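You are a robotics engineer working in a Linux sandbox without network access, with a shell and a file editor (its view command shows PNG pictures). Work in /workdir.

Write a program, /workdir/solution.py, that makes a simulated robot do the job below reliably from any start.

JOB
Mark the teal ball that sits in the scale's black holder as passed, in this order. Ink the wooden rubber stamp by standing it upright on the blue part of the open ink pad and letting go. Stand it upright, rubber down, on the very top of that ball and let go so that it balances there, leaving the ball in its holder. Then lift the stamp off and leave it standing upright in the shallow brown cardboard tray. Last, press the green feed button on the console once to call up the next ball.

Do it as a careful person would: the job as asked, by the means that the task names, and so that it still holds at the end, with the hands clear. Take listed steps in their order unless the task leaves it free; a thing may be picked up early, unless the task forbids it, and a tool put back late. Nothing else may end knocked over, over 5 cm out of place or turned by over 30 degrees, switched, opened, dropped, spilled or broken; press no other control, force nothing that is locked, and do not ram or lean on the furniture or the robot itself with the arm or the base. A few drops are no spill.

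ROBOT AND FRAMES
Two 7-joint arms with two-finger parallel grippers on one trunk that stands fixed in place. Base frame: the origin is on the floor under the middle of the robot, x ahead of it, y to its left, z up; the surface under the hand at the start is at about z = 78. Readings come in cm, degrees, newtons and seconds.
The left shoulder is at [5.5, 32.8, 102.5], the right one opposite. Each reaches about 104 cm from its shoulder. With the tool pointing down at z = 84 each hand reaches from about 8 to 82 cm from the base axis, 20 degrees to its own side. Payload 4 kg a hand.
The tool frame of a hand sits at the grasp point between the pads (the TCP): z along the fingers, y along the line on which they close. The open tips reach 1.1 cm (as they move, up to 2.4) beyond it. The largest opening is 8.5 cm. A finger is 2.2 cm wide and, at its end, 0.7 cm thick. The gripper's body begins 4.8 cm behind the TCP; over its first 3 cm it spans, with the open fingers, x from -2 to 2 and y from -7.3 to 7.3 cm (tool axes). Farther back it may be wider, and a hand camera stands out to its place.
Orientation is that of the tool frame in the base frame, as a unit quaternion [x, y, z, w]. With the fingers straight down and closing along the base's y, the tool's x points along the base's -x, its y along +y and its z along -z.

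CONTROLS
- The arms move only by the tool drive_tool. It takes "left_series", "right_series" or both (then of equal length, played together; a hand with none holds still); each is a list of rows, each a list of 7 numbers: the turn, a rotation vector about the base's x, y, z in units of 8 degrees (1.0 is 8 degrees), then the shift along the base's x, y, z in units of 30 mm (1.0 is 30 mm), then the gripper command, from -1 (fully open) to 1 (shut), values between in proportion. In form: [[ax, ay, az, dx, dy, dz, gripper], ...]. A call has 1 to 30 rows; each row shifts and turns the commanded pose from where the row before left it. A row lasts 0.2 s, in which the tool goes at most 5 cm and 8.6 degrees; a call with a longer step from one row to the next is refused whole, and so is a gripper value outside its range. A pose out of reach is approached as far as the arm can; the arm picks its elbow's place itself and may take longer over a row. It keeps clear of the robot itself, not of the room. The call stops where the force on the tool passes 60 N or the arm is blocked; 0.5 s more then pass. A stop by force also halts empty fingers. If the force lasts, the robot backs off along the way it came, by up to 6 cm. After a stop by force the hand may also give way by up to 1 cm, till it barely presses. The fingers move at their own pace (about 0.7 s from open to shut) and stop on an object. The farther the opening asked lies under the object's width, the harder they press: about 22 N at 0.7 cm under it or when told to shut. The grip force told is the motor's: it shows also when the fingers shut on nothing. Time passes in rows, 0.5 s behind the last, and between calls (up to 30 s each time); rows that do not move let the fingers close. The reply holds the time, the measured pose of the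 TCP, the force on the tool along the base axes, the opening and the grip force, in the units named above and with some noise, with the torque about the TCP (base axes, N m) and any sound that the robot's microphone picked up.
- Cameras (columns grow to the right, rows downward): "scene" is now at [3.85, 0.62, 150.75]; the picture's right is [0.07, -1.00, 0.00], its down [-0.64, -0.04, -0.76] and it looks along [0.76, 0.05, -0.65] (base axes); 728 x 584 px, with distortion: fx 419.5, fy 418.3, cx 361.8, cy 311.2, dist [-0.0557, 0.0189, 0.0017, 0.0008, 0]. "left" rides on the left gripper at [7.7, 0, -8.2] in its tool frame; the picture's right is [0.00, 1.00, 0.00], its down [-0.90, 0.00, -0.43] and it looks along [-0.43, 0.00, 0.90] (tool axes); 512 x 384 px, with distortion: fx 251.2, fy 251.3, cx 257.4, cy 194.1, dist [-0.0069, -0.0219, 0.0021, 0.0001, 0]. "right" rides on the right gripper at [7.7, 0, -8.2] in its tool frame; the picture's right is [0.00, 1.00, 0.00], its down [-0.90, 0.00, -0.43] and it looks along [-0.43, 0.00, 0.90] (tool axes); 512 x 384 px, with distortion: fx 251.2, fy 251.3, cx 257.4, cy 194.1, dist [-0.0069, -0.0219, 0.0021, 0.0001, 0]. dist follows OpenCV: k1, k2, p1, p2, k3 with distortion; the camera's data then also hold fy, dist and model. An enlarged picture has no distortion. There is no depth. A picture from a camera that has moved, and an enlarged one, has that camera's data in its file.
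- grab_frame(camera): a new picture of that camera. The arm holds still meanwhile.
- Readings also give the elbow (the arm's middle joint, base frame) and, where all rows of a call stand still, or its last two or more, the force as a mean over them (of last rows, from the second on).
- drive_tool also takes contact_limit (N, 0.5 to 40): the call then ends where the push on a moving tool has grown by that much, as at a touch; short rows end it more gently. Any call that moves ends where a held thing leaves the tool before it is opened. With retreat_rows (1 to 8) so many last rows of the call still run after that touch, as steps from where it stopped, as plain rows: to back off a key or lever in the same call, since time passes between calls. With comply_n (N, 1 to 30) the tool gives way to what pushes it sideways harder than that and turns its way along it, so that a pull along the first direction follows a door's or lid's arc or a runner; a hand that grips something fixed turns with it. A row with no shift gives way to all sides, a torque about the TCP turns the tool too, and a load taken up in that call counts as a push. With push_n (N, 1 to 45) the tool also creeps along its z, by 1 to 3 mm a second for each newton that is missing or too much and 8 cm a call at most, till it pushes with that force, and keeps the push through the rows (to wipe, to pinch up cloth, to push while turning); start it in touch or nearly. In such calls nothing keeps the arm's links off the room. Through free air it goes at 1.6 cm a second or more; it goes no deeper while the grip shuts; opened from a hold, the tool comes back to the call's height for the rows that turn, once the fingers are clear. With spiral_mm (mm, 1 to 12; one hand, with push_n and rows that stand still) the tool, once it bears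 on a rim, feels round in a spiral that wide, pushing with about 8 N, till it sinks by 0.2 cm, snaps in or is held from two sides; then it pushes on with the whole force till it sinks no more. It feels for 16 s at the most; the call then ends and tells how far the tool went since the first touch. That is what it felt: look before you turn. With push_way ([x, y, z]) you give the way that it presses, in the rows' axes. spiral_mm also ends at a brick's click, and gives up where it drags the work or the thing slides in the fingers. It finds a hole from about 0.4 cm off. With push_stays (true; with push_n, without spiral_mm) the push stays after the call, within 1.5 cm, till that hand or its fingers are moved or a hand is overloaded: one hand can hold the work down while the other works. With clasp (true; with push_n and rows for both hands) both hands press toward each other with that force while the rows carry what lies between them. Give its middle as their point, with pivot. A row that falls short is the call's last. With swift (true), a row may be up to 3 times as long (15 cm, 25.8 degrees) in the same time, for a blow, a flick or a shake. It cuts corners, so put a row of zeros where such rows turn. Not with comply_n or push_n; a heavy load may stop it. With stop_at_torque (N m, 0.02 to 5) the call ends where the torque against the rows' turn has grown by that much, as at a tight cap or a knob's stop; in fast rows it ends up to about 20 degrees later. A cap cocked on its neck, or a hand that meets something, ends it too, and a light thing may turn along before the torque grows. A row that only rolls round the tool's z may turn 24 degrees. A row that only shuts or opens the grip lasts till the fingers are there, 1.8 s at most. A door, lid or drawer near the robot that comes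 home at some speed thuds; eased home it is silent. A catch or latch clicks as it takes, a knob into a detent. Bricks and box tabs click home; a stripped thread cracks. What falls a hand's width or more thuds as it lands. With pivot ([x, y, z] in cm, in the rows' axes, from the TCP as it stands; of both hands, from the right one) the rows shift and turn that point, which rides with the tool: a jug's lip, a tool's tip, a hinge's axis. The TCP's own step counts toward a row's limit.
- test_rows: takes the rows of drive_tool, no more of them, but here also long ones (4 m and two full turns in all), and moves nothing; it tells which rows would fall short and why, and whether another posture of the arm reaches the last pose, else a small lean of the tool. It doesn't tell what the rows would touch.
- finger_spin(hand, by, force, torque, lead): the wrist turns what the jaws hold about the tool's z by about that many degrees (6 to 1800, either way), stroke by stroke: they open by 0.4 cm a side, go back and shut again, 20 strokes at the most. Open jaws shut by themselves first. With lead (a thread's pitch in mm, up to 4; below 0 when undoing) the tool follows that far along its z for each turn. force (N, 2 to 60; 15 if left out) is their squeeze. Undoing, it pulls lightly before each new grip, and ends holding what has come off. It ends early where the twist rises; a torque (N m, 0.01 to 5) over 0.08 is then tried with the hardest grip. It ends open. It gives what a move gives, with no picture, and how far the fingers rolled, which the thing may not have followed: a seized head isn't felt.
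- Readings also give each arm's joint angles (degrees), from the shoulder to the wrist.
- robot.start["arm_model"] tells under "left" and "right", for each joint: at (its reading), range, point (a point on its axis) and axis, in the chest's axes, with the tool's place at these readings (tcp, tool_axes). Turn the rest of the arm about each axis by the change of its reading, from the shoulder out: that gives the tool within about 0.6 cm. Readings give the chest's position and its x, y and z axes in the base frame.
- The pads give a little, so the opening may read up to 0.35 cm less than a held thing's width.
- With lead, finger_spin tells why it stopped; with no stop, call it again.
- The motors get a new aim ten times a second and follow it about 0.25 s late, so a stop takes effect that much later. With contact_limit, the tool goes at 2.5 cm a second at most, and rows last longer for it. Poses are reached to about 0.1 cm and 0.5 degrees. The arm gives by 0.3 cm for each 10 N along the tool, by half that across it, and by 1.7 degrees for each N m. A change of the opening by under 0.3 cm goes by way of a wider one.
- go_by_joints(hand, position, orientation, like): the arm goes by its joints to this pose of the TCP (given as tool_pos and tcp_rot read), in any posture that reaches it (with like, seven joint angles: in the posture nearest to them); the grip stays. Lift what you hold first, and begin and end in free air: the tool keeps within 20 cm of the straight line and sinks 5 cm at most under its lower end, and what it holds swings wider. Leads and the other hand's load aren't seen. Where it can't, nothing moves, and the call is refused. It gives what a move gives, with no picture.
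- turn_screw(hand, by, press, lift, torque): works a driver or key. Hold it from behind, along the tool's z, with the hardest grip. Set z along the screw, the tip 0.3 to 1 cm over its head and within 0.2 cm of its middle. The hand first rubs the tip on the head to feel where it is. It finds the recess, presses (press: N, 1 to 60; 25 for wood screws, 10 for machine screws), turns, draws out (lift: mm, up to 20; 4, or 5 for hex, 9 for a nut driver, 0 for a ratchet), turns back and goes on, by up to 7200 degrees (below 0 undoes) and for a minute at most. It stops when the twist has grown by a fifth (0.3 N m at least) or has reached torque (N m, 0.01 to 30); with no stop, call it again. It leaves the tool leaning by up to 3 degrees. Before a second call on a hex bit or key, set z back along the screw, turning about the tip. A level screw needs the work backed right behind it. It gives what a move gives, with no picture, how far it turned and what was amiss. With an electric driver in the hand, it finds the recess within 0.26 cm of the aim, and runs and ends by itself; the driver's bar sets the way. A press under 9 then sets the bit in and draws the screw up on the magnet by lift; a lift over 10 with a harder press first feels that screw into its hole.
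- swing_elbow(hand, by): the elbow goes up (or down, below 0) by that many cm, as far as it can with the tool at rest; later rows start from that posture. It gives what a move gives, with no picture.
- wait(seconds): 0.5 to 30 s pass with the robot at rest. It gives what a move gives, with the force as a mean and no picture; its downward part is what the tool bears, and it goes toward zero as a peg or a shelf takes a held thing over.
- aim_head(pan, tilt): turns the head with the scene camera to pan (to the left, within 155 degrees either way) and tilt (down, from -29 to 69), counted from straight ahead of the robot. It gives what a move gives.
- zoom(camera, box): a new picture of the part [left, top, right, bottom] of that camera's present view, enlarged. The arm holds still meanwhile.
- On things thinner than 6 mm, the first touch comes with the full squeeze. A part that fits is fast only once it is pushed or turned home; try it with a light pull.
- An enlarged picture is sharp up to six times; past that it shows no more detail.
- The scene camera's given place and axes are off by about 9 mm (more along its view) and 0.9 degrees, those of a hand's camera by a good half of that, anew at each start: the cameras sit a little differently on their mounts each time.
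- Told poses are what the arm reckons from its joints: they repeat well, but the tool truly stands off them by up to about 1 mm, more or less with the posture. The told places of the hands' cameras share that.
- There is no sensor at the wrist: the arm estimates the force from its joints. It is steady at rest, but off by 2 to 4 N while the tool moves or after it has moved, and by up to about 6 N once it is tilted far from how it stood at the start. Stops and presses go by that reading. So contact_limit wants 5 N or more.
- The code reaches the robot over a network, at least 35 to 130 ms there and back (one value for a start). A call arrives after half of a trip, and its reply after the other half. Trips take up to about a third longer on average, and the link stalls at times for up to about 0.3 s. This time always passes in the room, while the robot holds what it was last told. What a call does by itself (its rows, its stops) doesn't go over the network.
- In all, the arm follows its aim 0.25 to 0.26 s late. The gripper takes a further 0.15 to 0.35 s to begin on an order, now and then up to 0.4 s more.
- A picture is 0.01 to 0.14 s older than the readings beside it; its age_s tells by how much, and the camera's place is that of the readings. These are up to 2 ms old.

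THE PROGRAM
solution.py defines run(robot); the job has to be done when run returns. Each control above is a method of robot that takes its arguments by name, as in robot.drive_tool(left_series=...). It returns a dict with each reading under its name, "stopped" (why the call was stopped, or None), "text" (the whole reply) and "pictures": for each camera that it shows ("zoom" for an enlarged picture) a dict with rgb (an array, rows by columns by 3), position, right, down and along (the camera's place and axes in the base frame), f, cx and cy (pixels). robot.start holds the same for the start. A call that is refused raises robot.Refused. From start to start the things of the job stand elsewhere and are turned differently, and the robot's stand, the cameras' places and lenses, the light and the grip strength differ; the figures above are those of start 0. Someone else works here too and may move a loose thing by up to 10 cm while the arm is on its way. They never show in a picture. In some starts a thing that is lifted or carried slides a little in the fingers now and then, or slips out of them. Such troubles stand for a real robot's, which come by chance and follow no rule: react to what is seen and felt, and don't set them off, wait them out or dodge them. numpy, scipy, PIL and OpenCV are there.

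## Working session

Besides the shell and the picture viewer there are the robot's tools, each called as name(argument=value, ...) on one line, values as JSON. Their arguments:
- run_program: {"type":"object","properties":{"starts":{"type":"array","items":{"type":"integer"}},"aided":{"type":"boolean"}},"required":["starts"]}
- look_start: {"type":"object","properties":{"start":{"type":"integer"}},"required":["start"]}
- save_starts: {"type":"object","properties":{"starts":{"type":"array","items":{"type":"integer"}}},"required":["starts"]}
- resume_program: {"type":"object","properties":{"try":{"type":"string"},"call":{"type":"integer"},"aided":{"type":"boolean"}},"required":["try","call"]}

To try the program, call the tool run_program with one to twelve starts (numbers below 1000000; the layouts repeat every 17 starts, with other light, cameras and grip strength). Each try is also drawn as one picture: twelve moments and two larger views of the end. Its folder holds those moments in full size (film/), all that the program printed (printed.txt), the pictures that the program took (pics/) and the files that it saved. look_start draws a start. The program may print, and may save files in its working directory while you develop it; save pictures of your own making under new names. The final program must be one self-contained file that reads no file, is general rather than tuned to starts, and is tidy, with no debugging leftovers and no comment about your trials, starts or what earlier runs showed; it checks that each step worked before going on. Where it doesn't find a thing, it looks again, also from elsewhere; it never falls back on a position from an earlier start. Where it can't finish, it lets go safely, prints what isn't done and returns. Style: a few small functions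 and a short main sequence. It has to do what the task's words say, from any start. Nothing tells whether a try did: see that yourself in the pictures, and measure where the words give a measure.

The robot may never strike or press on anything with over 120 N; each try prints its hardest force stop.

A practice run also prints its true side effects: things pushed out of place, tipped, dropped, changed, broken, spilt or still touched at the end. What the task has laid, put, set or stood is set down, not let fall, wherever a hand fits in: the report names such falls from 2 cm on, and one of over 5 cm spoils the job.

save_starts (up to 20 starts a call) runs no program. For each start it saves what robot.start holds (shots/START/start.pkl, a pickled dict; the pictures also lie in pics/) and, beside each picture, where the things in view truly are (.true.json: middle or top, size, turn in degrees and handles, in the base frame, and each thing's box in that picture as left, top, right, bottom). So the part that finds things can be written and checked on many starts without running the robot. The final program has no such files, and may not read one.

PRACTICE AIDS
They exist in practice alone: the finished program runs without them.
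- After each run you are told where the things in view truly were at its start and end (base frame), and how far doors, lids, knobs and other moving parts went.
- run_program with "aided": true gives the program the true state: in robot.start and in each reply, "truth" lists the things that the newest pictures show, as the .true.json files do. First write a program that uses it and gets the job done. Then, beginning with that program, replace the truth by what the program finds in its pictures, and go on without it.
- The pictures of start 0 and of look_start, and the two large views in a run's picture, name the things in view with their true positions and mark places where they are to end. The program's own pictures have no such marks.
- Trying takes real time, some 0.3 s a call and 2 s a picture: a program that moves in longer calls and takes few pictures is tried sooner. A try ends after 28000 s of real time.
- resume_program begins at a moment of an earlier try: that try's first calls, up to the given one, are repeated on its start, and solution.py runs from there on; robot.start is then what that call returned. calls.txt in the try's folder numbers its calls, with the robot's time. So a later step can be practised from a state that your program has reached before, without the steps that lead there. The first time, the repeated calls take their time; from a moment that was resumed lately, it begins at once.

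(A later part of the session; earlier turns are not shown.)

```bash
cd /workdir; ls; ls dev; wc -l dev/part*.py dev/core.py dev/debug.py; cat dev/build.sh
```

```text
dev
pics
runs
shots
solution.py
start0
a.png
aided1.py
b.png
build.sh
col.py
common.py
core.py
debug.py
kin.py
m0.png
m1.png
m2.png
meas.py
ml.png
mont.py
mr.png
old
p12.py
part1.py
part2.py
part3.py
pr.sh
summ.py
t_ball.py
t_cap.py
t_cast.py
t_det.py
t_fp.py
t_kin.py
t_mask.py
t_model.py
t_pad.py
t_scene.py
t_show.py
t_teal.py
t_trk.py
t_views.py
util.py
   433 dev/part1.py
   188 dev/part2.py
   425 dev/part3.py
  1046 dev/core.py
    69 dev/debug.py
  2161 total
cd /workdir/dev
cat part1.py part2.py part3.py > core.py
if [ "$1" = final ]; then cp core.py ../solution.py; else cat core.py debug.py > ../solution.py; fi
python3 -c "import ast;ast.parse(open('../solution.py').read())" && wc -l ../solution.py
```

```bash
cd /workdir; cat dev/part1.py
```

```text
"""Ink the stamp, balance it on the ball, stand it in the tray, press FEED.

The right arm does the work. Lengths are in cm and angles in degrees; a pose is
a 4 x 4 matrix, in the base frame unless its name says otherwise.
"""
from collections import namedtuple
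from contextlib import suppress
from itertools import accumulate, product

import cv2
import numpy as np
from numpy.linalg import inv, norm
from scipy.ndimage import map_coordinates
from scipy.optimize import least_squares
from scipy.spatial.transform import Rotation

UP = np.array([0.0, 0.0, 1.0])
MOST_FAILURES = 12

# Sizes of the things and of the hand.
BENCH = 78.0
BALL_RADIUS, HOLDER_HEIGHT = 11.0, BENCH + 35
PAD_TOP, PAD_REACH = BENCH + 1.4, (5.0, 3.1)
TRAY_FLOOR, TRAY_REACH = BENCH + 0.4, (12.0, 12.0)
BUTTON_TOP, BUTTON_WIDTH, BUTTON_SPACING = BENCH + 6.3, 1.8, 4.7
KNOB_HEIGHT, NECK_HEIGHT = 5.7, 3.2
WIDEST, OPEN, NARROW, SHUT = 8.5, 5.4, 3.6, 0.0
FINGER_REACH = 2.4
SIGHT_LINE = np.array([-0.27, 0, 0.96])

# What the arm must keep clear of, as boxes. The station's are measured from the ball's middle,
# and so are the free part of the bench and the points at which a search looks.
BENCH_AND_ROBOT = np.array([
    [(-100, -100, 0), (200, 100, BENCH)],
    [(-8, -4, 0), (2, 4, 150)],                     # mast
    [(-8, -9, 142), (7, 9, 165)],                   # head
    [(-5, 26, 0), (12, 90, 150)],                   # parked left arm
    [(0, 52, 0), (31, 90, 150)],
])
STATION = np.array([
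    [(-37.5, -17.0, -120), (-33.0, -13.0, 100)],    # guard post
    [(-35.0, -16.0, -120), (100.0, -14.5, 100)],    # guard pane
    [(-7.7, -11.0, -120), (100.0, 10.0, -16)],      # scale and its display
    [(-9.0, -9.0, -15), (100.0, 9.0, -8)],          # ball holder
    [(0.0, 0.0, 11), (0.0, 0.0, 18)],               # a stamp on the ball
    [(-7.9, 12.5, -120), (100.0, 90.0, -29)],       # console and tools
    [(1.0, 15.0, -120), (5.0, 20.0, -25.5)],        # emergency stop
    [(20.0, -17.0, -120), (100.0, 90.0, 100)],      # ball feeder
])
FREE_BENCH = np.array([(-42, -13, -50), (-2, 85, 0)])
SEARCH_POINTS = [(-23, 12, -35), (-25, 48, -35), (-14, 24, -35), (-28, 0, -35), (-14, 2, -35)]
PARKED = (22, 68, 118)

# Spheres that cover the hand and the wrist, in the tool frame: middle and radius.
HAND = np.array([
    (0, 3.3, -1.5, 1.2), (0, -3.3, -1.5, 1.2), (0, 4.6, -6, 2.2), (0, -4.6, -6, 2.2),
    (0, 0, -10, 4.2), (0, 0, -15, 4.6), (0, 0, -21, 4.7), (0, 0, -26, 4.7), (0, 0, -31, 6),
    (7.7, 0, -9.5, 3), (5.5, 3, -16, 2.5), (5.5, -3, -16, 2.5),
])

# Views of the ball for calibration: heading from the ball's bearing, pitch, roll, distance.
BALL_VIEWS = [(-20, 35, 0, 42), (-15, 25, -50, 42), (-50, 20, -50, 30),
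              (-35, 5, 50, 30), (-15, 50, 50, 30)]


class Trouble(Exception):
    """A step did not work out."""


# ------------------------------------------------------------------ geometry

def pose(position=(0, 0, 0), rotation=np.eye(3)):
    result = np.eye(4)
    result[:3, :3], result[:3, 3] = rotation, position
    return result


def turn(axes, angles):
    return Rotation.from_euler(axes, angles, degrees=True).as_matrix()


def nudge(change):
    """The pose of a shift and a rotation vector, six numbers in all."""
    return pose(change[:3], Rotation.from_rotvec(change[3:], degrees=True).as_matrix())


def apply(frame, points):
    return np.asarray(points) @ frame[:3, :3].T + frame[:3, 3]


def shifted(frame, offset):
    return pose(offset) @ frame


def pointing(heading, pitch, roll=0):
    """Tool axes for fingers that point pitch degrees below the level, camera on top."""
    return turn("ZYZ", (heading, 90 + pitch, 180 + roll))


def tilt(frame):
    return np.degrees(np.arccos(np.clip(frame[2, 2], -1, 1)))


def yaw(frame):
    return np.degrees(np.arctan2(frame[1, 0], frame[0, 0]))


def box(xs, ys, zs):
    return np.array(list(product(xs, ys, zs)), float)


def box_distance(points, low, high):
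    """How far points lie outside a box; below zero inside it."""
    beyond = np.maximum(low - points, points - high)
    return norm(np.maximum(beyond, 0), axis=-1) + np.minimum(beyond.max(axis=-1), 0)


def grid(reach, axes=np.eye(3)):
    """Shifts along the first two of some axes."""
    return box(*[np.linspace(-reach, reach, 17)] * 2, (0,)) @ axes.T


def turned(*profile):
    """Corner points of a round body, from (height, radius) pairs."""
    angles = np.radians(np.arange(0, 360, 12))
    return np.array([(r * np.cos(a), r * np.sin(a), z) for z, r in profile for a in angles])


# -------------------------------------------------------------------- vision

# A thing is a union of convex parts, of which the first shows its colour. Its size is about its
# radius, its rests are the ways it can stand or lie on the bench, its play is how far a fit may
# stray from a guess (three shifts, three turns), and its bulk are the boxes to keep clear of.
Thing = namedtuple("Thing", "name colour size parts rests play bulk")
STAMP = Thing(
    "stamp", "brown", 4,
    [turned((4.0, 0.6), (5.5, 1.42), (6.57, 1.52), (7.4, 0.94)), turned((1.7, 0.8), (4.0, 0.6)),
     box((-2.91, 2.91), (-1.41, 1.41), (0.15, 1.73))],
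    [pose((0, 0, BENCH + height), turn("z", angle) @ axes) for height, axes, span in
     ((0.2, np.eye(3), 180), (1.6, turn("x", 89), 360), (3.4, turn("y", 105), 360))
     for angle in range(0, span, 15)],
    (1, 1, 0.7, 6, 6, 20), [])
PAD = Thing(
    "ink pad", "blue", 5,
    [box((-5.15, 5.15), (-3.2, 3.2), (0,)), box((-5.45, 5.45), (3.8, 10.85), (-1.4, -0.8))],
    [pose((0, 0, PAD_TOP), turn("z", angle)) for angle in range(0, 360, 10)],
    (2, 2, 0.03, 0.1, 0.1, 30),
    [[(-5.5, -3.6, -5), (5.5, 3.6, 0)], [(-5.5, 3.6, -5), (5.5, 10.9, -0.8)]])
TRAY = Thing(
    "tray", "brown", 12, [box((-12.7, 12.7), (-12.7, 12.7), (-0.4, 3.6))],
    [pose((0, 0, TRAY_FLOOR), turn("z", angle)) for angle in range(0, 90, 6)],
    (2, 2, 0.03, 0.1, 0.1, 30),
    [wall for side in (-12.7, 12.2) for wall in ([(side, -12.7, -5), (side + 0.5, 12.7, 3.6)],
                                                 [(-12.7, side, -5), (12.7, side + 0.5, 3.6)])])
HELD_STAMP = STAMP._replace(play=(0.8, 0.1, 0.8, 2, 10, 2))


def chroma(rgb):
    """Per pixel, how much redder than blue and how much greener than both it is."""
    r, g, b = np.log(blurred(rgb, 0.7) + 8).transpose(2, 0, 1)
    return np.dstack([r - b, g - (r + b) / 2])


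def blurred(image, pixels):
    return cv2.GaussianBlur(image.astype(np.float32), (0, 0), pixels)


def grown(mask, pixels):
    return cv2.dilate(mask.astype(np.uint8), np.ones((2 * pixels + 1,) * 2, np.uint8)) > 0


def pixels_of(mask):
    return np.argwhere(mask)[:, ::-1].astype(float)


def sample(image, pixels):
    """An image's values at any array of pixel places; beyond its border, the nearest ones."""
    columns, rows = np.moveaxis(np.round(pixels).astype(int), -1, 0)
    return image[rows.clip(0, image.shape[0] - 1), columns.clip(0, image.shape[1] - 1)]


def camera_pose(data):
    axes = Rotation.from_matrix(np.array([data["right"], data["down"], data["along"]]).T)
    return pose(data["position"], axes.as_matrix())


def finger_parts(width):
    """Convex parts, in the tool frame, that cover the fingers with a little to spare."""
    inner = width / 2 - 0.15
    tip = FINGER_REACH + 0.2 - 1.2 * (width / WIDEST) ** 2
    finger = [box((-1.3, 1.3), (inner, inner + 1.7), (tip - 6, tip)),
              np.vstack([box((-2.1, 2.1), (inner + 0.3, inner + 2.6), (tip - 4,)),
                         box((-2.1, 2.1), (1.0, 7.5), (-6.5,))])]
    return finger + [part * (1, -1, 1) for part in finger]


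class Picture:
    """A picture freed of lens distortion and colour cast, with its camera's pose."""

    def __init__(self, data, cast, correction=np.eye(4)):
        self.lens = np.array([[data["f"], 0, data["cx"]],
                              [0, data.get("fy", data["f"]), data["cy"]], [0, 0, 1.0]])
        self.rgb = cv2.undistort(data["rgb"], self.lens, np.array(data.get("dist", np.zeros(5))))
        self.pose = camera_pose(data) @ correction
        warm, green = (chroma(self.rgb) - cast).transpose(2, 0, 1)
        self.masks = {"brown": (warm > 0.3) & (green > -0.1) & (green < 0.2),
                      "blue": (warm < -0.45) & (green < 0.1),
                      "teal": (warm < -0.4) & (green > 0.17),
                      "green": (green > 0.35) & (abs(warm) < 0.9)}
        self.hidden = ~self.rgb.any(axis=2)
        self.hidden[[0, -1], :] = self.hidden[:, [0, -1]] = True
        self.hidden = grown(self.hidden, 3)

    def project(self, points):
        local = apply(inv(self.pose), points)
        return (local @ self.lens.T)[..., :2] / np.maximum(local[..., 2:], 0.5)

    def scale(self, point):
        """Pixels per cm at a point's distance."""
        return self.lens[0, 0] / max(apply(inv(self.pose), point)[2], 5)

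    def on_level(self, pixels, height):
        """The points at a height that these pixels look at."""
        rays = np.insert(pixels, 2, 1, axis=-1) @ inv(self.lens).T @ self.pose[:3, :3].T
        return self.pose[:3, 3] + rays * (height - self.pose[2, 3]) / rays[..., 2:]

    def draw(self, parts, frame):
        """The silhouette of convex parts."""
        canvas = np.zeros(self.hidden.shape, np.uint8)
        for part in parts:
            corners = np.round(self.project(apply(frame, part)) * 8).astype(np.int32)
            cv2.fillConvexPoly(canvas, cv2.convexHull(corners), 1, shift=3)
        return canvas > 0

    def blobs(self, colour):
        mask = (self.masks[colour] & ~self.hidden).astype(np.uint8)
        count, labels, stats, _ = cv2.connectedComponentsWithStats(mask)
        return [labels == i for i in range(1, count) if stats[i, cv2.CC_STAT_AREA] >= 12]

    def edges(self, blur):
        """Per pixel a complex number: up to 1 near a sharp edge, at twice its normal's angle."""
        def slope(width):
            down, across = np.gradient(blurred(np.log(self.rgb + 20.0), width), axis=(0, 1))
            return across + 1j * down

        fine, coarse = slope(0.7 + blur / 4), slope(3 + blur)
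        sharp = np.maximum((fine * (fine - coarse).conj()).real.sum(axis=2), 0) * ~self.hidden
        field = (fine ** 2).sum(axis=2) / ((abs(fine) ** 2).sum(axis=2) + 1e-9)
        field *= sharp / (sharp + (0.02 / (1 + blur / 3)) ** 2)
        field = (blurred(field.real, blur) + 1j * blurred(field.imag, blur)) * (1 + blur / 2)
        return field / np.maximum(abs(field), 1)


def outline(picture, thing, frame):
    """Points of the thing along its silhouette, and the outward normals there in the picture."""
    spacing = picture.scale(frame[:3, 3]) * thing.size / 16
    points, normals = [], []
    for part in thing.parts:
        pixels = picture.project(apply(frame, part))
        ring = cv2.convexHull(pixels.astype(np.float32), returnPoints=False).ravel()
        ring = np.r_[ring, ring[0]]
        sides = np.diff(pixels[ring], axis=0)
        lengths = np.r_[0, np.cumsum(norm(sides, axis=1))]
        along = np.arange(spacing / 2, lengths[-1], spacing)
        sides = sides[np.searchsorted(lengths, along) - 1]
        points.append(np.transpose([np.interp(along, lengths, axis) for axis in part[ring].T]))
        normals.append(sides[:, ::-1] * (1, -1) / norm(sides, axis=1, keepdims=True))
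    points, normals = np.vstack(points), np.vstack(normals)
    beyond = picture.project(apply(frame, points)) + (2 + spacing / 4) * normals
    outer = ~sample(picture.draw(thing.parts, frame), beyond)
    return points[outer], normals[outer]


def agreement(edges, pixels, normals):
    """How well the picture's edges at some pixels run across the given normals, up to 1."""
    return (sample(edges, pixels) * (normals @ (1, -1j)) ** 2).real


def middle_of(thing, frame):
    return apply(frame, thing.parts[0].mean(axis=0))


def fit(picture, thing, guess, axes):
    """Move a thing's pose, along and about the axes, until its outline lies on edges."""
    about, x = pose(middle_of(thing, guess), axes), np.zeros(6)
    layers = np.dstack([blurred(picture.rgb, 1), blurred(picture.masks[thing.colour], 2)])

    def moved(x):
        return about @ nudge(x * thing.play) @ inv(about) @ guess

    def misfit(x):
        gaps = ((picture.project(apply(moved(x), points)) - targets) * normals).sum(axis=1)
        return np.r_[np.sign(gaps) * np.sqrt(np.log1p((gaps * 4 / reach) ** 2)) * weights, x]

    for share in (0.2, 0.1, 0.05, 0.03):
        reach = int(share * thing.size * picture.scale(guess[:3, 3])) + 2
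        offsets = np.arange(-reach - 1.0, reach + 2)[:, None]
        points, normals = outline(picture, thing, moved(x))
        across = picture.project(apply(moved(x), points))[:, None] + offsets * normals[:, None]
        seen = ~sample(picture.hidden, across)
        profiles = cv2.remap(layers, across.astype(np.float32), None, cv2.INTER_LINEAR)
        steps = profiles[:, :-2] - profiles[:, 2:]
        contrast = norm(steps[..., :3], axis=2)
        merit = contrast / (contrast + 15) * (1 + 2 * np.maximum(steps[..., 3], 0))
        merit *= (1 - 0.5 * (offsets[1:-1, 0] / reach) ** 2) * seen[:, 1:-1]
        targets = across[np.arange(len(points)), merit.argmax(axis=1) + 1]
        weights = np.minimum(2 * merit.max(axis=1), 1) * seen[:, reach + 1]
        x = least_squares(misfit, x, max_nfev=8).x
    return moved(x)


def likeness(picture, thing, frame, edges, in_view):
    """How much the picture looks like the thing at a pose, up to 1.

    At least the share in_view of its outline has to show for the full score.
    """
    points, normals = outline(picture, thing, frame)
    pixels = picture.project(apply(frame, points))
    marks = agreement(edges, pixels, normals)[~sample(picture.hidden, pixels)]
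    body = picture.masks[thing.colour][picture.draw(thing.parts[:1], frame) & ~picture.hidden]
    coloured = min(1, body.sum() / (0.7 * body.size + 1))
    return coloured * marks.sum() / max(len(marks), in_view * len(pixels), 1)


def seek(picture, thing, guesses, shifts, axes=np.eye(3), in_view=0.2, least=0.55):
    """The pose, near one of the shifted guesses, at which the picture shows the thing; or None."""
    blur = np.median([picture.scale(guess[:3, 3]) for guess in guesses]) * thing.size / 20
    edges, coloured = picture.edges(blur), picture.masks[thing.colour] | picture.hidden
    tries = []
    for guess in guesses:
        points, normals = outline(picture, thing, guess)
        pixels = picture.project(apply(guess, points) + shifts[:, None])
        scores = agreement(edges, pixels, normals).sum(axis=1) / max(len(points), 1)
        scores *= 1 + sample(coloured, picture.project(middle_of(thing, guess) + shifts))
        scores -= 0.05 * norm(shifts, axis=1) / thing.size
        tries.append((scores.max(), shifted(guess, shifts[scores.argmax()])))
    tries.sort(key=lambda scored: -scored[0])
    fits = [fit(picture, thing, guess, axes) for score, guess in tries[:6] if score > 0.1]
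    edges = picture.edges(0.5 + blur / 3)
    scores = [likeness(picture, thing, found, edges, in_view) for found in fits]
    return fits[np.argmax(scores)] if max(scores, default=0) > least else None


def track(picture, thing, guess):
    """The thing's pose if it shows close to the guess, else None."""
    return seek(picture, thing, [guess], grid(thing.size / 2))


def detect(picture, thing, ball):
    """The pose of a thing that rests anywhere on the free part of the bench, or None."""
    spots = picture.on_level(pixels_of(picture.masks[thing.colour] & ~picture.hidden), BENCH + 1.5)
    spots, width = spots[box_distance(spots - ball, *FREE_BENCH) < 0], 1.5 * thing.size
    cells, counts = np.unique((spots / width).round() * width, axis=0, return_counts=True)
    guesses = [shifted(rest, (cell - middle_of(thing, rest)) * (1, 1, 0))
               for cell, rest in product(cells[counts > 10], thing.rests)]
    return seek(picture, thing, guesses, grid(width / 2), in_view=1) if guesses else None


def detect_ball(picture):
    """The middle of the teal ball at the holder's height, roughly if it is half hidden."""
    teal = picture.blobs("teal")
    if sum(map(np.sum, teal)) < 300:
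        return None
    middle, _ = cv2.minEnclosingCircle(pixels_of(np.any(teal, axis=0)).astype(np.float32))
    rough = picture.on_level(np.array(middle), HOLDER_HEIGHT)
    ball = measure_ball(picture, rough, 5)
    return rough if ball is None or abs(ball[2] - HOLDER_HEIGHT) > 3 else ball


def measure_ball(picture, guess, reach):
    """The ball's middle from its outline, sought within reach cm of the guess; or None."""
    origin = picture.pose[:3, 3]
    axis = (guess - origin) / norm(guess - origin)
    cone = np.arcsin(BALL_RADIUS / norm(guess - origin))
    side = np.cross(axis, picture.pose[:3, 0])
    across = np.array([side, np.cross(axis, side)]) / norm(side)
    bearings = np.radians(np.arange(0, 360, 1.5))
    spokes = np.c_[np.cos(bearings), np.sin(bearings), np.ones_like(bearings)]
    pixel = 1 / picture.lens[0, 0]
    count = int(cone * reach / BALL_RADIUS / pixel) + 2

    # Edge strength along spokes that cross the expected outline.
    angles = cone + pixel * np.arange(-2 * count, 2 * count + 1)
    rays = (axis * np.cos(angles)[:, None]
            + (spokes[:, :2] @ across)[:, None] * np.sin(angles)[:, None])
    at = picture.project(origin + 50 * rays).transpose(2, 0, 1)[::-1]
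    smooth = blurred(picture.rgb, 0.8)
    colours = np.dstack([map_coordinates(smooth[..., c], at, order=1) for c in range(3)])
    visible = map_coordinates(picture.hidden * 1.0, at, order=0, cval=1) == 0
    edges = norm(np.gradient(colours, axis=1), axis=2) * visible

    # The circle that most spokes vote for.
    steps = np.unique(np.linspace(-count, count, 41).round())
    circles = np.array(list(product(steps, steps, steps[abs(steps) <= count / 3 + 1])))
    votes = cv2.blur(edges / (edges + 6), (count // 20 * 2 + 1, 1))
    columns = np.clip(circles @ spokes.T + 2 * count, 0, 4 * count).round().astype(int)
    rows = np.arange(len(spokes))
    circle = circles[votes[rows, columns].sum(axis=1).argmax()]

    # The cone through the edges next to that circle.
    for window in (count // 20 + 3, 3, 2):
        expected = np.clip(spokes @ circle + 2 * count, window + 1, 4 * count - window - 1)
        nearby = expected.round().astype(int)[:, None] + np.arange(-window, window + 1)
        peak = nearby[rows, edges[rows[:, None], nearby].argmax(axis=1)]
        before, top, after = (edges[rows, peak + k] for k in (-1, 0, 1))
        good = (top > 3) & (top >= before) & (top > after) & (before * after > 0)
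        if good.sum() < 70:
            return None
        offset = (peak + (after - before) / np.maximum(4 * top - 2 * (before + after), 1e-6))[good]
        circle = least_squares(lambda c: spokes[good] @ c + 2 * count - offset, circle,
                               loss="cauchy", f_scale=0.5).x
    angle = (cone + pixel * (offset - 2 * count))[:, None]
    rim = axis * np.cos(angle) + spokes[good, :2] @ across * np.sin(angle)
    best = least_squares(lambda m: (norm(np.cross(rim, m), axis=1) - BALL_RADIUS) / norm(m) / pixel,
                         guess - origin, loss="cauchy", f_scale=0.5)
    return origin + best.x if (abs(best.fun) < 1).sum() > 70 else None


def detect_button(picture):
    """The top of the FEED button, the green one beside the blue one; or None."""
    def buttons(colour):
        for blob in picture.blobs(colour):
            spots = picture.on_level(pixels_of(blob), BUTTON_TOP - 0.15)
            widths = 4 * np.sqrt(np.linalg.eigvalsh(np.cov(spots[:, :2].T)) + 1e-9)
            if 0.7 * BUTTON_WIDTH < widths[0] and widths[1] < 1.6 * BUTTON_WIDTH:
                yield spots.mean(axis=0) + 0.15 * UP

    for green, blue in product(buttons("green"), buttons("blue")):
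        if abs(norm(green - blue) - BUTTON_SPACING) < 0.7:
            return pose(green)
    return None
```

```bash
cd /workdir; cat dev/part2.py
```

```text
# ------------------------------------------------------------------- planning

def spin(axis, angles):
    """Turns about one axis, for an array of angles of any shape."""
    return turn(axis, np.reshape(angles, (-1, 1))).reshape(np.shape(angles) + (3, 3))


def link_axes(joints):
    """The axes of the arm's seven links, for any number of postures."""
    angles = np.moveaxis(joints * (1, 1, -1, 1, -1, 1, -1), -1, 0)
    return list(accumulate(map(spin, "zyzyzyz", angles), np.matmul))


class Planner:
    """The right arm's kinematics, and postures and routes that keep it clear of the room."""

    def __init__(self, start):
        model = start["arm_model"]["right"]
        points = np.array(model["point"] + [model["tcp"]]) + start["chest position"]
        axes = link_axes(np.array(model["at"]))
        self.shoulder = np.r_[points[0, :2], points[1, 2]]
        links = np.diff([self.shoulder, *points[[2, 3, 5, 7]]], axis=0)
        self.links = [link @ axes[i] for i, link in zip((1, 2, 3, 6), links)]
        self.limits = np.array(model["range"]).T
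        self.ball = None
        self.places = {}                # where the things were last seen, by name
        self.random = np.random.default_rng(0)

    def bearing(self, point):
        return np.degrees(np.arctan2(*(point - self.shoulder)[1::-1]))

    def forward(self, joints):
        """Elbow, wrist, tool position and tool axes."""
        axes = link_axes(joints)
        elbow = self.shoulder + axes[1] @ self.links[0] + axes[2] @ self.links[1]
        wrist = elbow + axes[3] @ self.links[2]
        return elbow, wrist, wrist + axes[6] @ self.links[3], axes[6] * (-1, -1, 1)

    def postures(self, tools):
        """Joint angles for tool poses: three places of the elbow, two flips of the wrist."""
        hand = tools[..., :3, :3] * (-1, -1, 1)
        reach = tools[..., :3, 3] - hand @ self.links[3] - self.shoulder
        bends, found = np.arange(180.0, -1, -1), []
        for swivel in (-30, 0, 30):
            arm = self.links[1] + spin("y", bends) @ self.links[2]
            arm = self.links[0] + arm @ spin("z", swivel)
            x, y, z, bend = (np.interp(norm(reach, axis=-1), norm(arm, axis=1), values)
                             for values in (*arm.T, bends))
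            out = np.sqrt(np.maximum((reach[..., :2] ** 2).sum(axis=-1) - y ** 2, 0))
            first = np.degrees(np.arctan2(reach[..., 1], reach[..., 0]) - np.arctan2(y, out))
            second = np.degrees(np.arctan2(out, reach[..., 2]) - np.arctan2(x, z))
            joints = np.stack([first, second, swivel + 0 * bend, bend * (out > 0), x, x, x], -1)
            rest = link_axes(joints)[3].swapaxes(-1, -2) @ hand
            joints[..., 4] = -np.degrees(np.arctan2(rest[..., 1, 2], rest[..., 0, 2]))
            joints[..., 5] = np.degrees(np.arccos(np.clip(rest[..., 2, 2], -1, 1)))
            joints[..., 6] = -np.degrees(np.arctan2(rest[..., 2, 1], -rest[..., 2, 0]))
            found += [joints, joints * (1, 1, 1, 1, 1, -1, 1) + (0, 0, 0, 0, 180, 0, 180)]
        return (np.array(found) + 180) % 360 - 180

    def distances(self, points):
        """How far points lie from each obstacle, of which the bench is the first."""
        found = [box_distance(points, *corners)
                 for corners in (*BENCH_AND_ROBOT, *(STATION + self.ball))]
        for thing in (PAD, TRAY):
            if self.places.get(thing.name) is not None:
                local = apply(inv(self.places[thing.name]), points)
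                found.append(np.min([box_distance(local, *b) for b in thing.bulk], axis=0))
        return np.stack([*found, norm(points - self.ball, axis=-1) - BALL_RADIUS], axis=-1)

    def gaps(self, joints, spheres=HAND):
        """The arm's distance from each obstacle."""
        elbow, wrist, tcp, axes = (a[..., None, :] for a in self.forward(joints))
        centres = np.concatenate([
            self.shoulder + np.array([[0.5], [0.75], [1.0]]) * (elbow - self.shoulder),
            elbow + np.array([[0.25], [0.5], [0.75]]) * (wrist - elbow),
            tcp + spheres[:, :3] @ axes[..., 0, :].swapaxes(-1, -2)], axis=-2)
        radii = np.r_[5.2, 5.2, 7.5, 5, 4.8, 4.8, spheres[:, 3]]
        return (self.distances(centres) - radii[:, None]).min(axis=-2)

    def judge(self, ways):
        """For each way, a row of tool poses, the postures it can begin in and their costs."""
        joints = self.postures(np.array(ways)).swapaxes(0, 1)
        slack = np.concatenate([joints - self.limits[0], self.limits[1] - joints,
                                abs(joints[..., [3, 5]]) - 12], axis=-1).min(axis=2) / 4
        good = (slack.min(axis=-1) > 0.7) & (np.ptp(joints, axis=2).max(axis=-1) < 90)
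        room = np.c_[self.gaps(joints[good]).min(axis=1), slack[good]]
        costs = np.full(good.shape, np.inf)
        costs[good] = np.where(room < 0.7, np.inf, np.maximum(7 - room, 0) ** 2).sum(axis=-1)
        return joints[:, :, 0], costs

    def straightening(self, start, goal):
        """The change of posture that keeps the tool on the straight line half way along."""
        middle = (start + goal) / 2
        tips = self.forward(np.vstack([start, goal, middle, middle + np.eye(7)]))[2]
        return np.linalg.pinv((tips[3:] - tips[2]).T) @ (tips[:2].mean(axis=0) - tips[2])

    def route(self, start, goal, load):
        """Postures from start to goal that stay clear; a load goes low and straight if it can."""
        spheres = HAND if load is None else np.vstack([HAND, (*load, 3.3)])
        shares = np.linspace(0, 1, 31)[:, None]
        straight = start + shares * (goal - start)
        bulge = np.minimum(1, np.minimum(shares, 1 - shares) * 3)
        first, last = self.gaps(straight[[0, -1]], spheres) - 0.3
        enough = np.r_[13 if load is None else 3, np.full(len(first) - 1, 4 if load is None else 3)]
        wanted = np.minimum(np.minimum(first + 15 * shares, last + 15 * (1 - shares)), enough)
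        plain = np.zeros(7) if load is None else 0.9 * self.straightening(start, goal)
        detours = plain[None]
        for spread in (30, 30, 20, 20, 10, 5, 0):
            routes = np.clip(straight + detours[:, None] * bulge, *self.limits)
            gaps = self.gaps(routes, spheres)
            lack = np.maximum(wanted - gaps, 0).max(axis=-1).sum(axis=-1)
            best = (lack + norm(detours - plain, axis=1) / 10).argmin()
            if lack[best] < 0.3 and (len(detours) == 1 or spread < 10):
                break
            steps = self.random.normal(size=(120, 7)) * (self.random.random((120, 7)) < 0.5)
            steps *= self.random.random((120, 1))
            detours = detours[best] + spread * np.vstack([np.zeros(7), steps])
        if (gaps[best] < np.minimum(wanted - 1.5, wanted / 2)).any():
            raise Trouble("there is no clear way for the arm")
        return routes[best, [10, 20, 30] if norm(detours[best]) > 2 else [30]]

    def free_spot(self):
        """The point in the middle part of the bench with the most room around it."""
        spots = box(range(-27, -18, 2), range(0, 25, 2), (0,)) + (*self.ball[:2], BENCH)
        return spots[self.distances(spots)[:, 1:].min(axis=1).argmax()]


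def effort(postures, others):
    """A cost for going from one posture to another."""
    return abs(postures - others).max(axis=-1) / 8


def entry(tool, distance=10):
    """Where the tool stands before it closes in on a pose, and after it has left it."""
    way = tool[:3, 2] - UP
    return shifted(tool, -distance * way / norm(way))


def way_in(tool):
    return [entry(tool), entry(tool, 5), tool]


def way_over_ball(tool):
    """A level way in, from far enough back for the camera to see the ball's outline."""
    ahead = turn("z", np.degrees(np.arctan2(tool[1, 2], tool[0, 2])))[:, 0]
    return [shifted(tool, 4 * UP - 20 * ahead), shifted(tool, 2.5 * UP), entry(tool), tool]


def way_off(tool):
    """The way of a hand that has taken the stamp: up, and from the ball also back."""
    return way_over_ball(tool)[1::-1] if tool[2, 3] > HOLDER_HEIGHT else [shifted(tool, 5 * UP)]


def viewpoint(point, axes, distance):
    """The tool pose from which the hand's camera sees a point above the fingers."""
    return pose(point - axes @ (np.array([7.7, 0, -8.2]) + distance * SIGHT_LINE), axes)


def grips_on(stamp):
    """Tool poses that can take the stamp, each with the opening to close in with."""
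    if tilt(stamp) < 45:
        return [(stamp @ pose(KNOB_HEIGHT * UP, pointing(heading, pitch)), OPEN)
                for heading in range(0, 360, 15) for pitch in (20, 27, 45, 60, 75, 90)]
    downward = np.degrees(np.arctan2(-stamp[2, 1], -stamp[2, 0]))
    holds = [(KNOB_HEIGHT + 0.6, pitch, OPEN) for pitch in (-45, -30, -15, 0, 18, 25, 35, 45, 60)]
    holds += [(NECK_HEIGHT, pitch, NARROW) for pitch in (-12, 0, 12)]
    grips = []
    for (height, pitch, opening), roll in product(holds, (0, 180)):
        tool = stamp @ pose(height * UP, pointing(downward, pitch, roll))
        # Hold back far enough for the fingertips to stay off whatever the stamp lies on.
        back = 2.25 - (1.25 - 1.1 * abs(tool[2, 0])) / max(-tool[2, 2], 0.1)
        if back < 1.7:
            grips.append((tool @ pose(-back * UP), opening))
    return grips


def lying_spots(point, held, bearing):
    """Poses in which the held stamp lies at a point with its knob towards the robot."""
    axis = held[:3, 2]
    down = np.cross(axis, (0, 1, 0))
    down *= np.sign(down[2] + 1e-9) / norm(down)
    level = np.array([-axis, np.cross(down, axis), -down]) @ held[:3, :3]
    middle = pose(-NECK_HEIGHT * UP)
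    height = -apply(pose(rotation=level) @ middle, np.vstack(STAMP.parts))[:, 2].min()
    return [pose(point + height * UP, turn("z", bearing + angle) @ level) @ middle
            for angle in range(-90, 91, 15)]
```

```bash
cd /workdir; cat dev/part3.py
```

```text
# ------------------------------------------------------------------ the robot

class Cell:
    """The robot's right hand and cameras, and what they have learnt about the work cell."""

    def __init__(self, robot):
        self.robot, self.reading = robot, robot.start
        self.planner = Planner(robot.start)
        self.places = self.planner.places
        pictures = robot.start["pictures"]
        self.casts = {name: np.median(chroma(data["rgb"]), axis=(0, 1))
                      for name, data in pictures.items()}
        self.mount = inv(self.tool) @ camera_pose(pictures["right"])
        self.correction = np.eye(4)     # the hand camera's true pose in its told one
        self.sightings = []             # told camera poses, each with the ball as seen from it
        self.opening = OPEN
        self.held = None                # the stamp's pose in the tool frame
        self.way_out = None             # where to draw back to before going elsewhere
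        self.failed_grips = []

    @property
    def tool(self):
        axes = Rotation.from_quat(self.reading["right_tcp_rot"]).as_matrix()
        return pose(self.reading["right_tool_pos"], axes)

    @property
    def joints(self):
        return np.array(self.reading["right_joint angles"])

    @property
    def ball(self):
        return self.planner.ball

    def call(self, control, **arguments):
        """Use a control of the robot, and notice if the stamp has left the fingers."""
        try:
            reply = getattr(self.robot, control)(**arguments)
        except self.robot.Refused as refusal:
            raise Trouble(f"{control} was refused: {refusal}") from None
        self.reading = {**self.reading, "heard": "", **reply}
        if self.held is not None and self.reading["right_width"] < 0.8:
            self.held = None
            raise Trouble("the stamp slipped out of the fingers")
        return self.reading

    def drive(self, *targets, step=2.5, **options):
        """Move the tool in straight lines through some poses, until something stops it."""
        rows = []
        for here, there in zip((self.tool, *targets), targets):
            shift = there[:3, 3] - here[:3, 3]
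            swing = Rotation.from_matrix(there[:3, :3] @ here[:3, :3].T).as_rotvec(degrees=True)
            count = int(max(norm(shift) / step, norm(swing) / 4)) + 1
            row = np.r_[swing / 8 / count, shift / 3 / count, 1 - 2 * self.opening / WIDEST]
            rows += [row.tolist()] * count
        for first in range(0, len(rows), 30):
            if self.call("drive_tool", right_series=rows[first:first + 30], **options)["stopped"]:
                break

    def feel_to(self, target):
        """Move the tool gently along a straight line that should be free."""
        self.drive(target, step=1.0, contact_limit=15)
        if norm(self.tool[:3, 3] - target[:3, 3]) > 0.8:
            raise Trouble("the hand was stopped on its way")

    def grip(self, opening):
        self.opening, self.held = opening, None
        self.call("drive_tool", right_series=[[0] * 6 + [1 - 2 * opening / WIDEST]] * 2)

    def draw_back(self):
        if self.way_out is not None:
            target, self.way_out = self.way_out, None
            self.drive(target)

    def travel(self, ways):
        """Go to the beginning of the best of these ways, and give its number."""
        postures, costs = self.planner.judge(ways)
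        best = np.unravel_index((costs + effort(postures, self.joints)).argmin(), costs.shape)
        if costs[best] == np.inf:
            raise Trouble("the arm cannot get there")
        self.go_to(postures[best])
        return best[0]

    def go_to(self, posture):
        """Go to a posture along a clear route."""
        self.draw_back()
        load = None
        if self.held is not None:
            load, self.places[STAMP.name] = apply(self.held, UP), None
        for waypoint in self.planner.route(self.joints, posture, load):
            self.swing(waypoint)

    def swing(self, goal):
        """Go to a posture by the joints, in steps short enough to follow the planned line."""
        start = self.joints
        count = int(np.ceil((abs(goal - start).max() - 0.5) / 45))
        for joints in np.linspace(start, goal, count + 1)[1:]:
            *_, position, axes = self.planner.forward(joints)
            reply = self.call("go_by_joints", hand="right", position=position.tolist(),
                              orientation=Rotation.from_matrix(axes).as_quat().tolist(),
                              like=joints.tolist())
            if reply["stopped"]:
                raise Trouble("the arm was stopped on its way")

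    def window(self, point, radius):
        """The part of the hand camera's view that takes in a radius round a point."""
        lens = self.robot.start["pictures"]["right"]
        size = np.array(lens["rgb"].shape[1::-1])
        x, y, z = apply(inv(self.tool @ self.mount), point)
        half = size / 2 * np.clip(2 * lens["f"] * radius / z / size[1], 0.25, 0.98)
        middle = (lens["cx"], lens["cy"]) + lens["f"] * np.array([x, y]) / z
        middle = np.clip(middle, half + 1, size - half - 1)
        return np.r_[middle - half, middle + half].round().astype(int).tolist()

    def look(self, point=None, radius=0, past_stamp=True):
        """A picture from the hand, enlarged round a point if one is given."""
        if point is None:
            data = self.call("grab_frame", camera="right")["pictures"]["right"]
        else:
            reply = self.call("zoom", camera="right", box=self.window(point, radius))
            data = reply["pictures"]["zoom"]
        picture = Picture(data, self.casts["right"], self.correction)
        picture.hidden |= picture.draw(finger_parts(self.reading["right_width"]), self.tool)
        if past_stamp and self.held is not None:
            picture.hidden |= grown(picture.draw(STAMP.parts, self.tool @ self.held), 8)
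        return picture

    def look_from_head(self):
        reply = self.call("grab_frame", camera="scene")
        return Picture(reply["pictures"]["scene"], self.casts["scene"])

    def hover_over(self, point):
        """Take the hand's camera to where it has a good view of a point."""
        bearing = self.planner.bearing(point)
        self.travel([[viewpoint(point, pointing(bearing + heading, pitch), 40)]
                     for heading in range(-90, 91, 15) for pitch in (35, 50, 65)])

    def find(self, name, detector, radius):
        """Search the bench with both cameras until an enlarged view shows the thing."""
        for point in (None, *SEARCH_POINTS):
            if point is not None:
                self.hover_over(self.ball + point)
            hint = detector(self.look())
            if hint is None:
                hint = detector(self.look_from_head())
                if hint is None:
                    continue
                self.hover_over(hint[:3, 3])
            self.places[name] = detector(self.look(hint[:3, 3], radius))
            if self.places[name] is not None:
                return self.places[name]
        raise Trouble(f"the {name} is not to be seen")

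    def place_of(self, thing):
        """Where a thing was last seen; if that is not known, it is searched for."""
        if self.places.get(thing.name) is None:
            self.find(thing.name, lambda view: detect(view, thing, self.ball), 2 * thing.size + 2)
        return self.places[thing.name]

    def follow(self, thing):
        """Look whether a thing is still about where it was; gives its pose or None."""
        before = self.places[thing.name]
        picture = self.look(apply(before, 4 * UP), 6) if thing is STAMP else self.look()
        body = picture.draw(thing.parts[:1], before)
        if thing is STAMP or (body & ~picture.hidden).sum() > 0.2 * body.sum():
            self.places[thing.name] = track(picture, thing, before)
        return self.places[thing.name]

    def sight_ball(self, reach):
        """Measure the ball, and refine its place and the camera's from all such sightings."""
        picture = self.look(self.ball, BALL_RADIUS + reach + 1)
        found = measure_ball(picture, self.ball, reach)
        if found is None:
            return False
        told = picture.pose @ inv(self.correction)
        self.sightings.append((told, apply(inv(picture.pose), found)))

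        def misfit(x):
            seen = [apply(told @ nudge(x[:6]), ball * (1 + x[6])) for told, ball in self.sightings]
            return np.r_[np.ravel(seen - x[7:]) / 0.06, x[:6] / 0.4, x[6] / 0.003]

        x = least_squares(misfit, np.r_[np.zeros(7), found]).x
        self.correction, self.planner.ball = nudge(x[:6]), x[7:]
        return True

    def check_hold(self):
        """Measure how the stamp sits in the fingers now, as it may have slid or swung."""
        stamp, axes = self.tool @ self.held, self.tool[:3, :3]
        picture = self.look(apply(stamp, 4 * UP), 5.5, past_stamp=False)
        knob = pose(middle_of(STAMP, stamp), axes)
        for swings, least in (([0], 0.8), (range(-90, 91, 6), 0.6)):
            guesses = [knob @ pose(rotation=turn("y", s)) @ inv(knob) @ stamp for s in swings]
            found = seek(picture, HELD_STAMP, guesses, grid(2, axes[:, [0, 2, 1]]), axes, 0.2, least)
            if found is not None:
                self.held = inv(self.tool) @ found
                break


# ------------------------------------------------------------ handling the stamp

def spots_on(base, angles):
    return [base @ pose(rotation=turn("z", angle)) for angle in angles]


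def crowding(cell, tool, opening):
    """A cost for a grip that leaves the fingertips no room, or that has failed before."""
    tips = box((-1.1, 1.1), (-opening / 2 - 0.7, opening / 2 + 0.7), (0.5, 2.1))
    lack = 0.3 - cell.planner.distances(apply(tool, tips))[:, 1:].min()
    return 2000 * max(lack, 0) + 500 * sum(norm(tool - bad) < 0.7 for bad in cell.failed_grips)


def choose_grip(cell, spots, way):
    """A grip on the stamp, with its posture; if possible one that can stand it on a spot."""
    stamp = cell.place_of(STAMP)
    grips = grips_on(stamp)
    starts, costs = cell.planner.judge([way_in(tool) + way_off(tool) for tool, _ in grips])
    costs += effort(starts, cell.joints) / 3
    if costs.min() == np.inf:
        cell.places[STAMP.name] = None
        raise Trouble("the stamp lies where the hand cannot take it")
    for i in np.flatnonzero(costs.min(axis=1) < np.inf):
        ends, setting = cell.planner.judge([way(spot @ inv(stamp) @ grips[i][0]) for spot in spots])
        carrying = setting + effort(starts[i, :, None, None], ends)
        costs[i] += np.minimum(carrying.min(axis=(1, 2)), 600) + crowding(cell, *grips[i])
    best = np.unravel_index(costs.argmin(), costs.shape)
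    return *grips[best[0]], starts[best]


def close_in(cell, tool, opening):
    """Bring the open fingers round the stamp while watching it; says whether it stayed put."""
    grip = inv(cell.places[STAMP.name]) @ tool
    for distance in (4, 0):
        stamp = cell.follow(STAMP)
        if stamp is None or norm((stamp @ grip - tool)[:3, 3]) > 2.5:
            return False
        target = pose((stamp @ grip)[:3, 3], tool[:3, :3])
        cell.way_out, cell.opening = entry(target), OPEN if distance else opening
        cell.feel_to(entry(target, distance))
    return True


def pick_up(cell, spots, way=way_in):
    """Take the stamp from wherever it stands or lies, to stand it on one of the spots."""
    for _ in range(4):
        tool, opening, posture = choose_grip(cell, spots, way)
        cell.go_to(posture)
        cell.failed_grips.append(tool)
        if close_in(cell, tool, opening):
            break
        cell.draw_back()
    else:
        raise Trouble("the stamp does not stay in its place")
    cell.grip(SHUT)
    if not 1.1 < cell.reading["right_width"] < 3.5:
        raise Trouble("the fingers did not close on the stamp's handle")
    cell.held = inv(cell.tool) @ cell.places[STAMP.name]
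    cell.failed_grips, cell.way_out = [], None
    cell.drive(*way_off(cell.tool))
    cell.check_hold()


def hold_over(cell, spot):
    """Bring the stamp to just above a spot, and make sure that it hangs upright."""
    cell.way_out, cell.places[STAMP.name] = cell.tool, spot
    cell.drive(shifted(spot @ inv(cell.held), 2 * UP))
    cell.check_hold()
    if tilt(cell.tool @ cell.held) > 12:
        raise Trouble("the stamp has swung in the fingers")


def set_down(cell, spot):
    """Lower the stamp on to a spot until it touches, let go and draw back."""
    target = spot @ inv(cell.held)
    cell.drive(shifted(target, 0.7 * UP), step=0.4, contact_limit=10)
    for _ in range(2):
        cell.drive(shifted(target, -6 * UP), step=0.1, contact_limit=5)
        if cell.tool[2, 3] < target[2, 3] + 0.4:
            break
    cell.places[STAMP.name] = cell.tool @ cell.held
    cell.way_out = entry(cell.tool)
    cell.grip(OPEN)
    cell.draw_back()
    cell.call("wait", seconds=1.5)


def standing_stamp(cell, where):
    stamp = cell.follow(STAMP)
    if stamp is None or tilt(stamp) > 8:
        raise Trouble(f"the stamp is not standing {where}")
    return stamp


def stand_on(cell, thing, angles, reach):
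    """Stand the stamp on the pad or in the tray, wherever that is by then, and check it."""
    pick_up(cell, spots_on(cell.place_of(thing), angles))
    for _ in range(4):
        base = cell.place_of(thing)
        angle = angles[cell.travel([way_in(s @ inv(cell.held)) for s in spots_on(base, angles)])]
        found = cell.follow(thing)
        if found is not None and norm((found - base)[:3, 3]) < 2:
            break
    else:
        raise Trouble(f"the {thing.name} does not stay in its place")
    hold_over(cell, *spots_on(found, [angle]))
    set_down(cell, *spots_on(found, [angle]))
    stamp = standing_stamp(cell, f"on the {thing.name}")
    cell.follow(thing)
    foot = apply(inv(cell.place_of(thing)) @ stamp, STAMP.parts[-1])
    if (abs(foot[:, :2]) > reach).any():
        raise Trouble(f"the stamp is not wholly on the {thing.name}")


def free_hand(cell):
    """Put a stamp that is still held on a free part of the bench, and open the hand."""
    if cell.held is None:
        cell.grip(max(cell.opening, min(cell.reading["right_width"] + 2, OPEN)))
        cell.draw_back()
        cell.grip(OPEN)
        return
    point = cell.planner.free_spot()
    spots = spots_on(pose(point), range(0, 360, 15))
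    if cell.planner.judge([way_in(s @ inv(cell.held)) for s in spots])[1].min() == np.inf:
        spots = lying_spots(point, cell.held, cell.planner.bearing(point))
    set_down(cell, spots[cell.travel([way_in(s @ inv(cell.held)) for s in spots])])


# ------------------------------------------------------------------ the steps

def get_ready(cell):
    """Find the ball, park the left arm and bring the right one inside the guard."""
    for pan in (None, -25, 25, 0):
        if pan is not None:
            cell.call("aim_head", pan=pan, tilt=35)
        cell.planner.ball = detect_ball(cell.look_from_head())
        if cell.ball is not None:
            break
    else:
        raise Trouble("the teal ball is not to be seen")
    shift = (PARKED - np.array(cell.reading["left_tool_pos"])) / 3 / 15
    cell.call("drive_tool", left_series=[[0, 0, 0, *shift.tolist(), -1]] * 15)
    cell.grip(OPEN)
    post = cell.ball + STATION[0].mean(axis=0)
    if cell.tool[1, 3] < post[1]:
        cell.drive(shifted(cell.tool, (post[0] - 19 - cell.tool[0, 3], 0, 0)))


def calibrate(cell):
    """View the ball from several sides, which fixes both its place and the camera's."""
    for heading, pitch, roll, distance in BALL_VIEWS:
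        bearing = cell.planner.bearing(cell.ball) + heading
        cell.travel([[viewpoint(cell.ball, pointing(bearing + h, p, roll), distance)]
                     for h in (0, -8, 8) for p in (pitch, 0.7 * pitch + 6)])
        if not cell.sightings:
            found = detect_ball(cell.look())
            cell.planner.ball = cell.ball if found is None else found
        cell.sight_ball(1.5)
    if len(cell.sightings) < 3:
        raise Trouble("the ball's outline could not be measured")


def ink_stamp(cell):
    cell.place_of(TRAY)
    stand_on(cell, PAD, (0, 12, -12, 180, 192, 168), PAD_REACH)


def mark_ball(cell):
    spots = spots_on(pose(cell.ball + BALL_RADIUS * UP), range(0, 360, 15))
    pick_up(cell, spots, way_over_ball)
    spot = spots[cell.travel([way_over_ball(s @ inv(cell.held)) for s in spots])]
    if not cell.sight_ball(1.0):
        raise Trouble("the ball is not where it was")
    spot[:3, 3] = cell.ball + BALL_RADIUS * UP
    hold_over(cell, spot)
    set_down(cell, spot)
    if norm((standing_stamp(cell, "on the ball") - spot)[:3, 3]) > 0.8:
        raise Trouble("the stamp is not on the very top of the ball")


def stow_stamp(cell):
    stand_on(cell, TRAY, range(0, 360, 15), TRAY_REACH)


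def press_feed(cell):
    button = cell.find("feed button", detect_button, 12)[:3, 3]
    bearing = cell.planner.bearing(button)
    tools = [pose(button, pointing(bearing + heading, pitch)) @ pose((1.1, 0, -FINGER_REACH))
             for heading in range(-60, 1, 10) for pitch in (45, 55)]
    tool = tools[cell.travel([way_in(tool) for tool in tools])]
    before = cell.look()
    found = detect_button(before)
    if found is not None:
        tool = shifted(tool, found[:3, 3] - button)
    cell.way_out = cell.tool
    cell.grip(SHUT)
    cell.feel_to(shifted(tool, UP))
    cell.drive(shifted(tool, -UP), step=0.08, contact_limit=14)
    clicked = "click" in cell.reading["heard"]
    cell.drive(shifted(tool, 2 * UP))
    cell.draw_back()
    cell.grip(OPEN)
    lit, now = before.masks["green"], cell.look().masks["green"]
    if not clicked and (now & ~grown(lit, 3)).sum() < 0.05 * lit.sum():
        raise Trouble("the feeder did not answer the button")


def run(robot):
    cell = Cell(robot)
    steps = [get_ready, calibrate, ink_stamp, mark_ball, stow_stamp, press_feed]
    done = failures = 0
    while done < len(steps) and failures < MOST_FAILURES:
        try:
            steps[done](cell)
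            done += 1
        except Trouble as trouble:
            print(f"{steps[done].__name__}: {trouble}")
            failures += 1
            if steps[done] is mark_ball:
                done -= 1
            for _ in range(3):
                with suppress(Trouble):
                    free_hand(cell)
                    break
    for step in steps[max(done, 2):]:
        print("Not done:", step.__name__.replace("_", " "))
```

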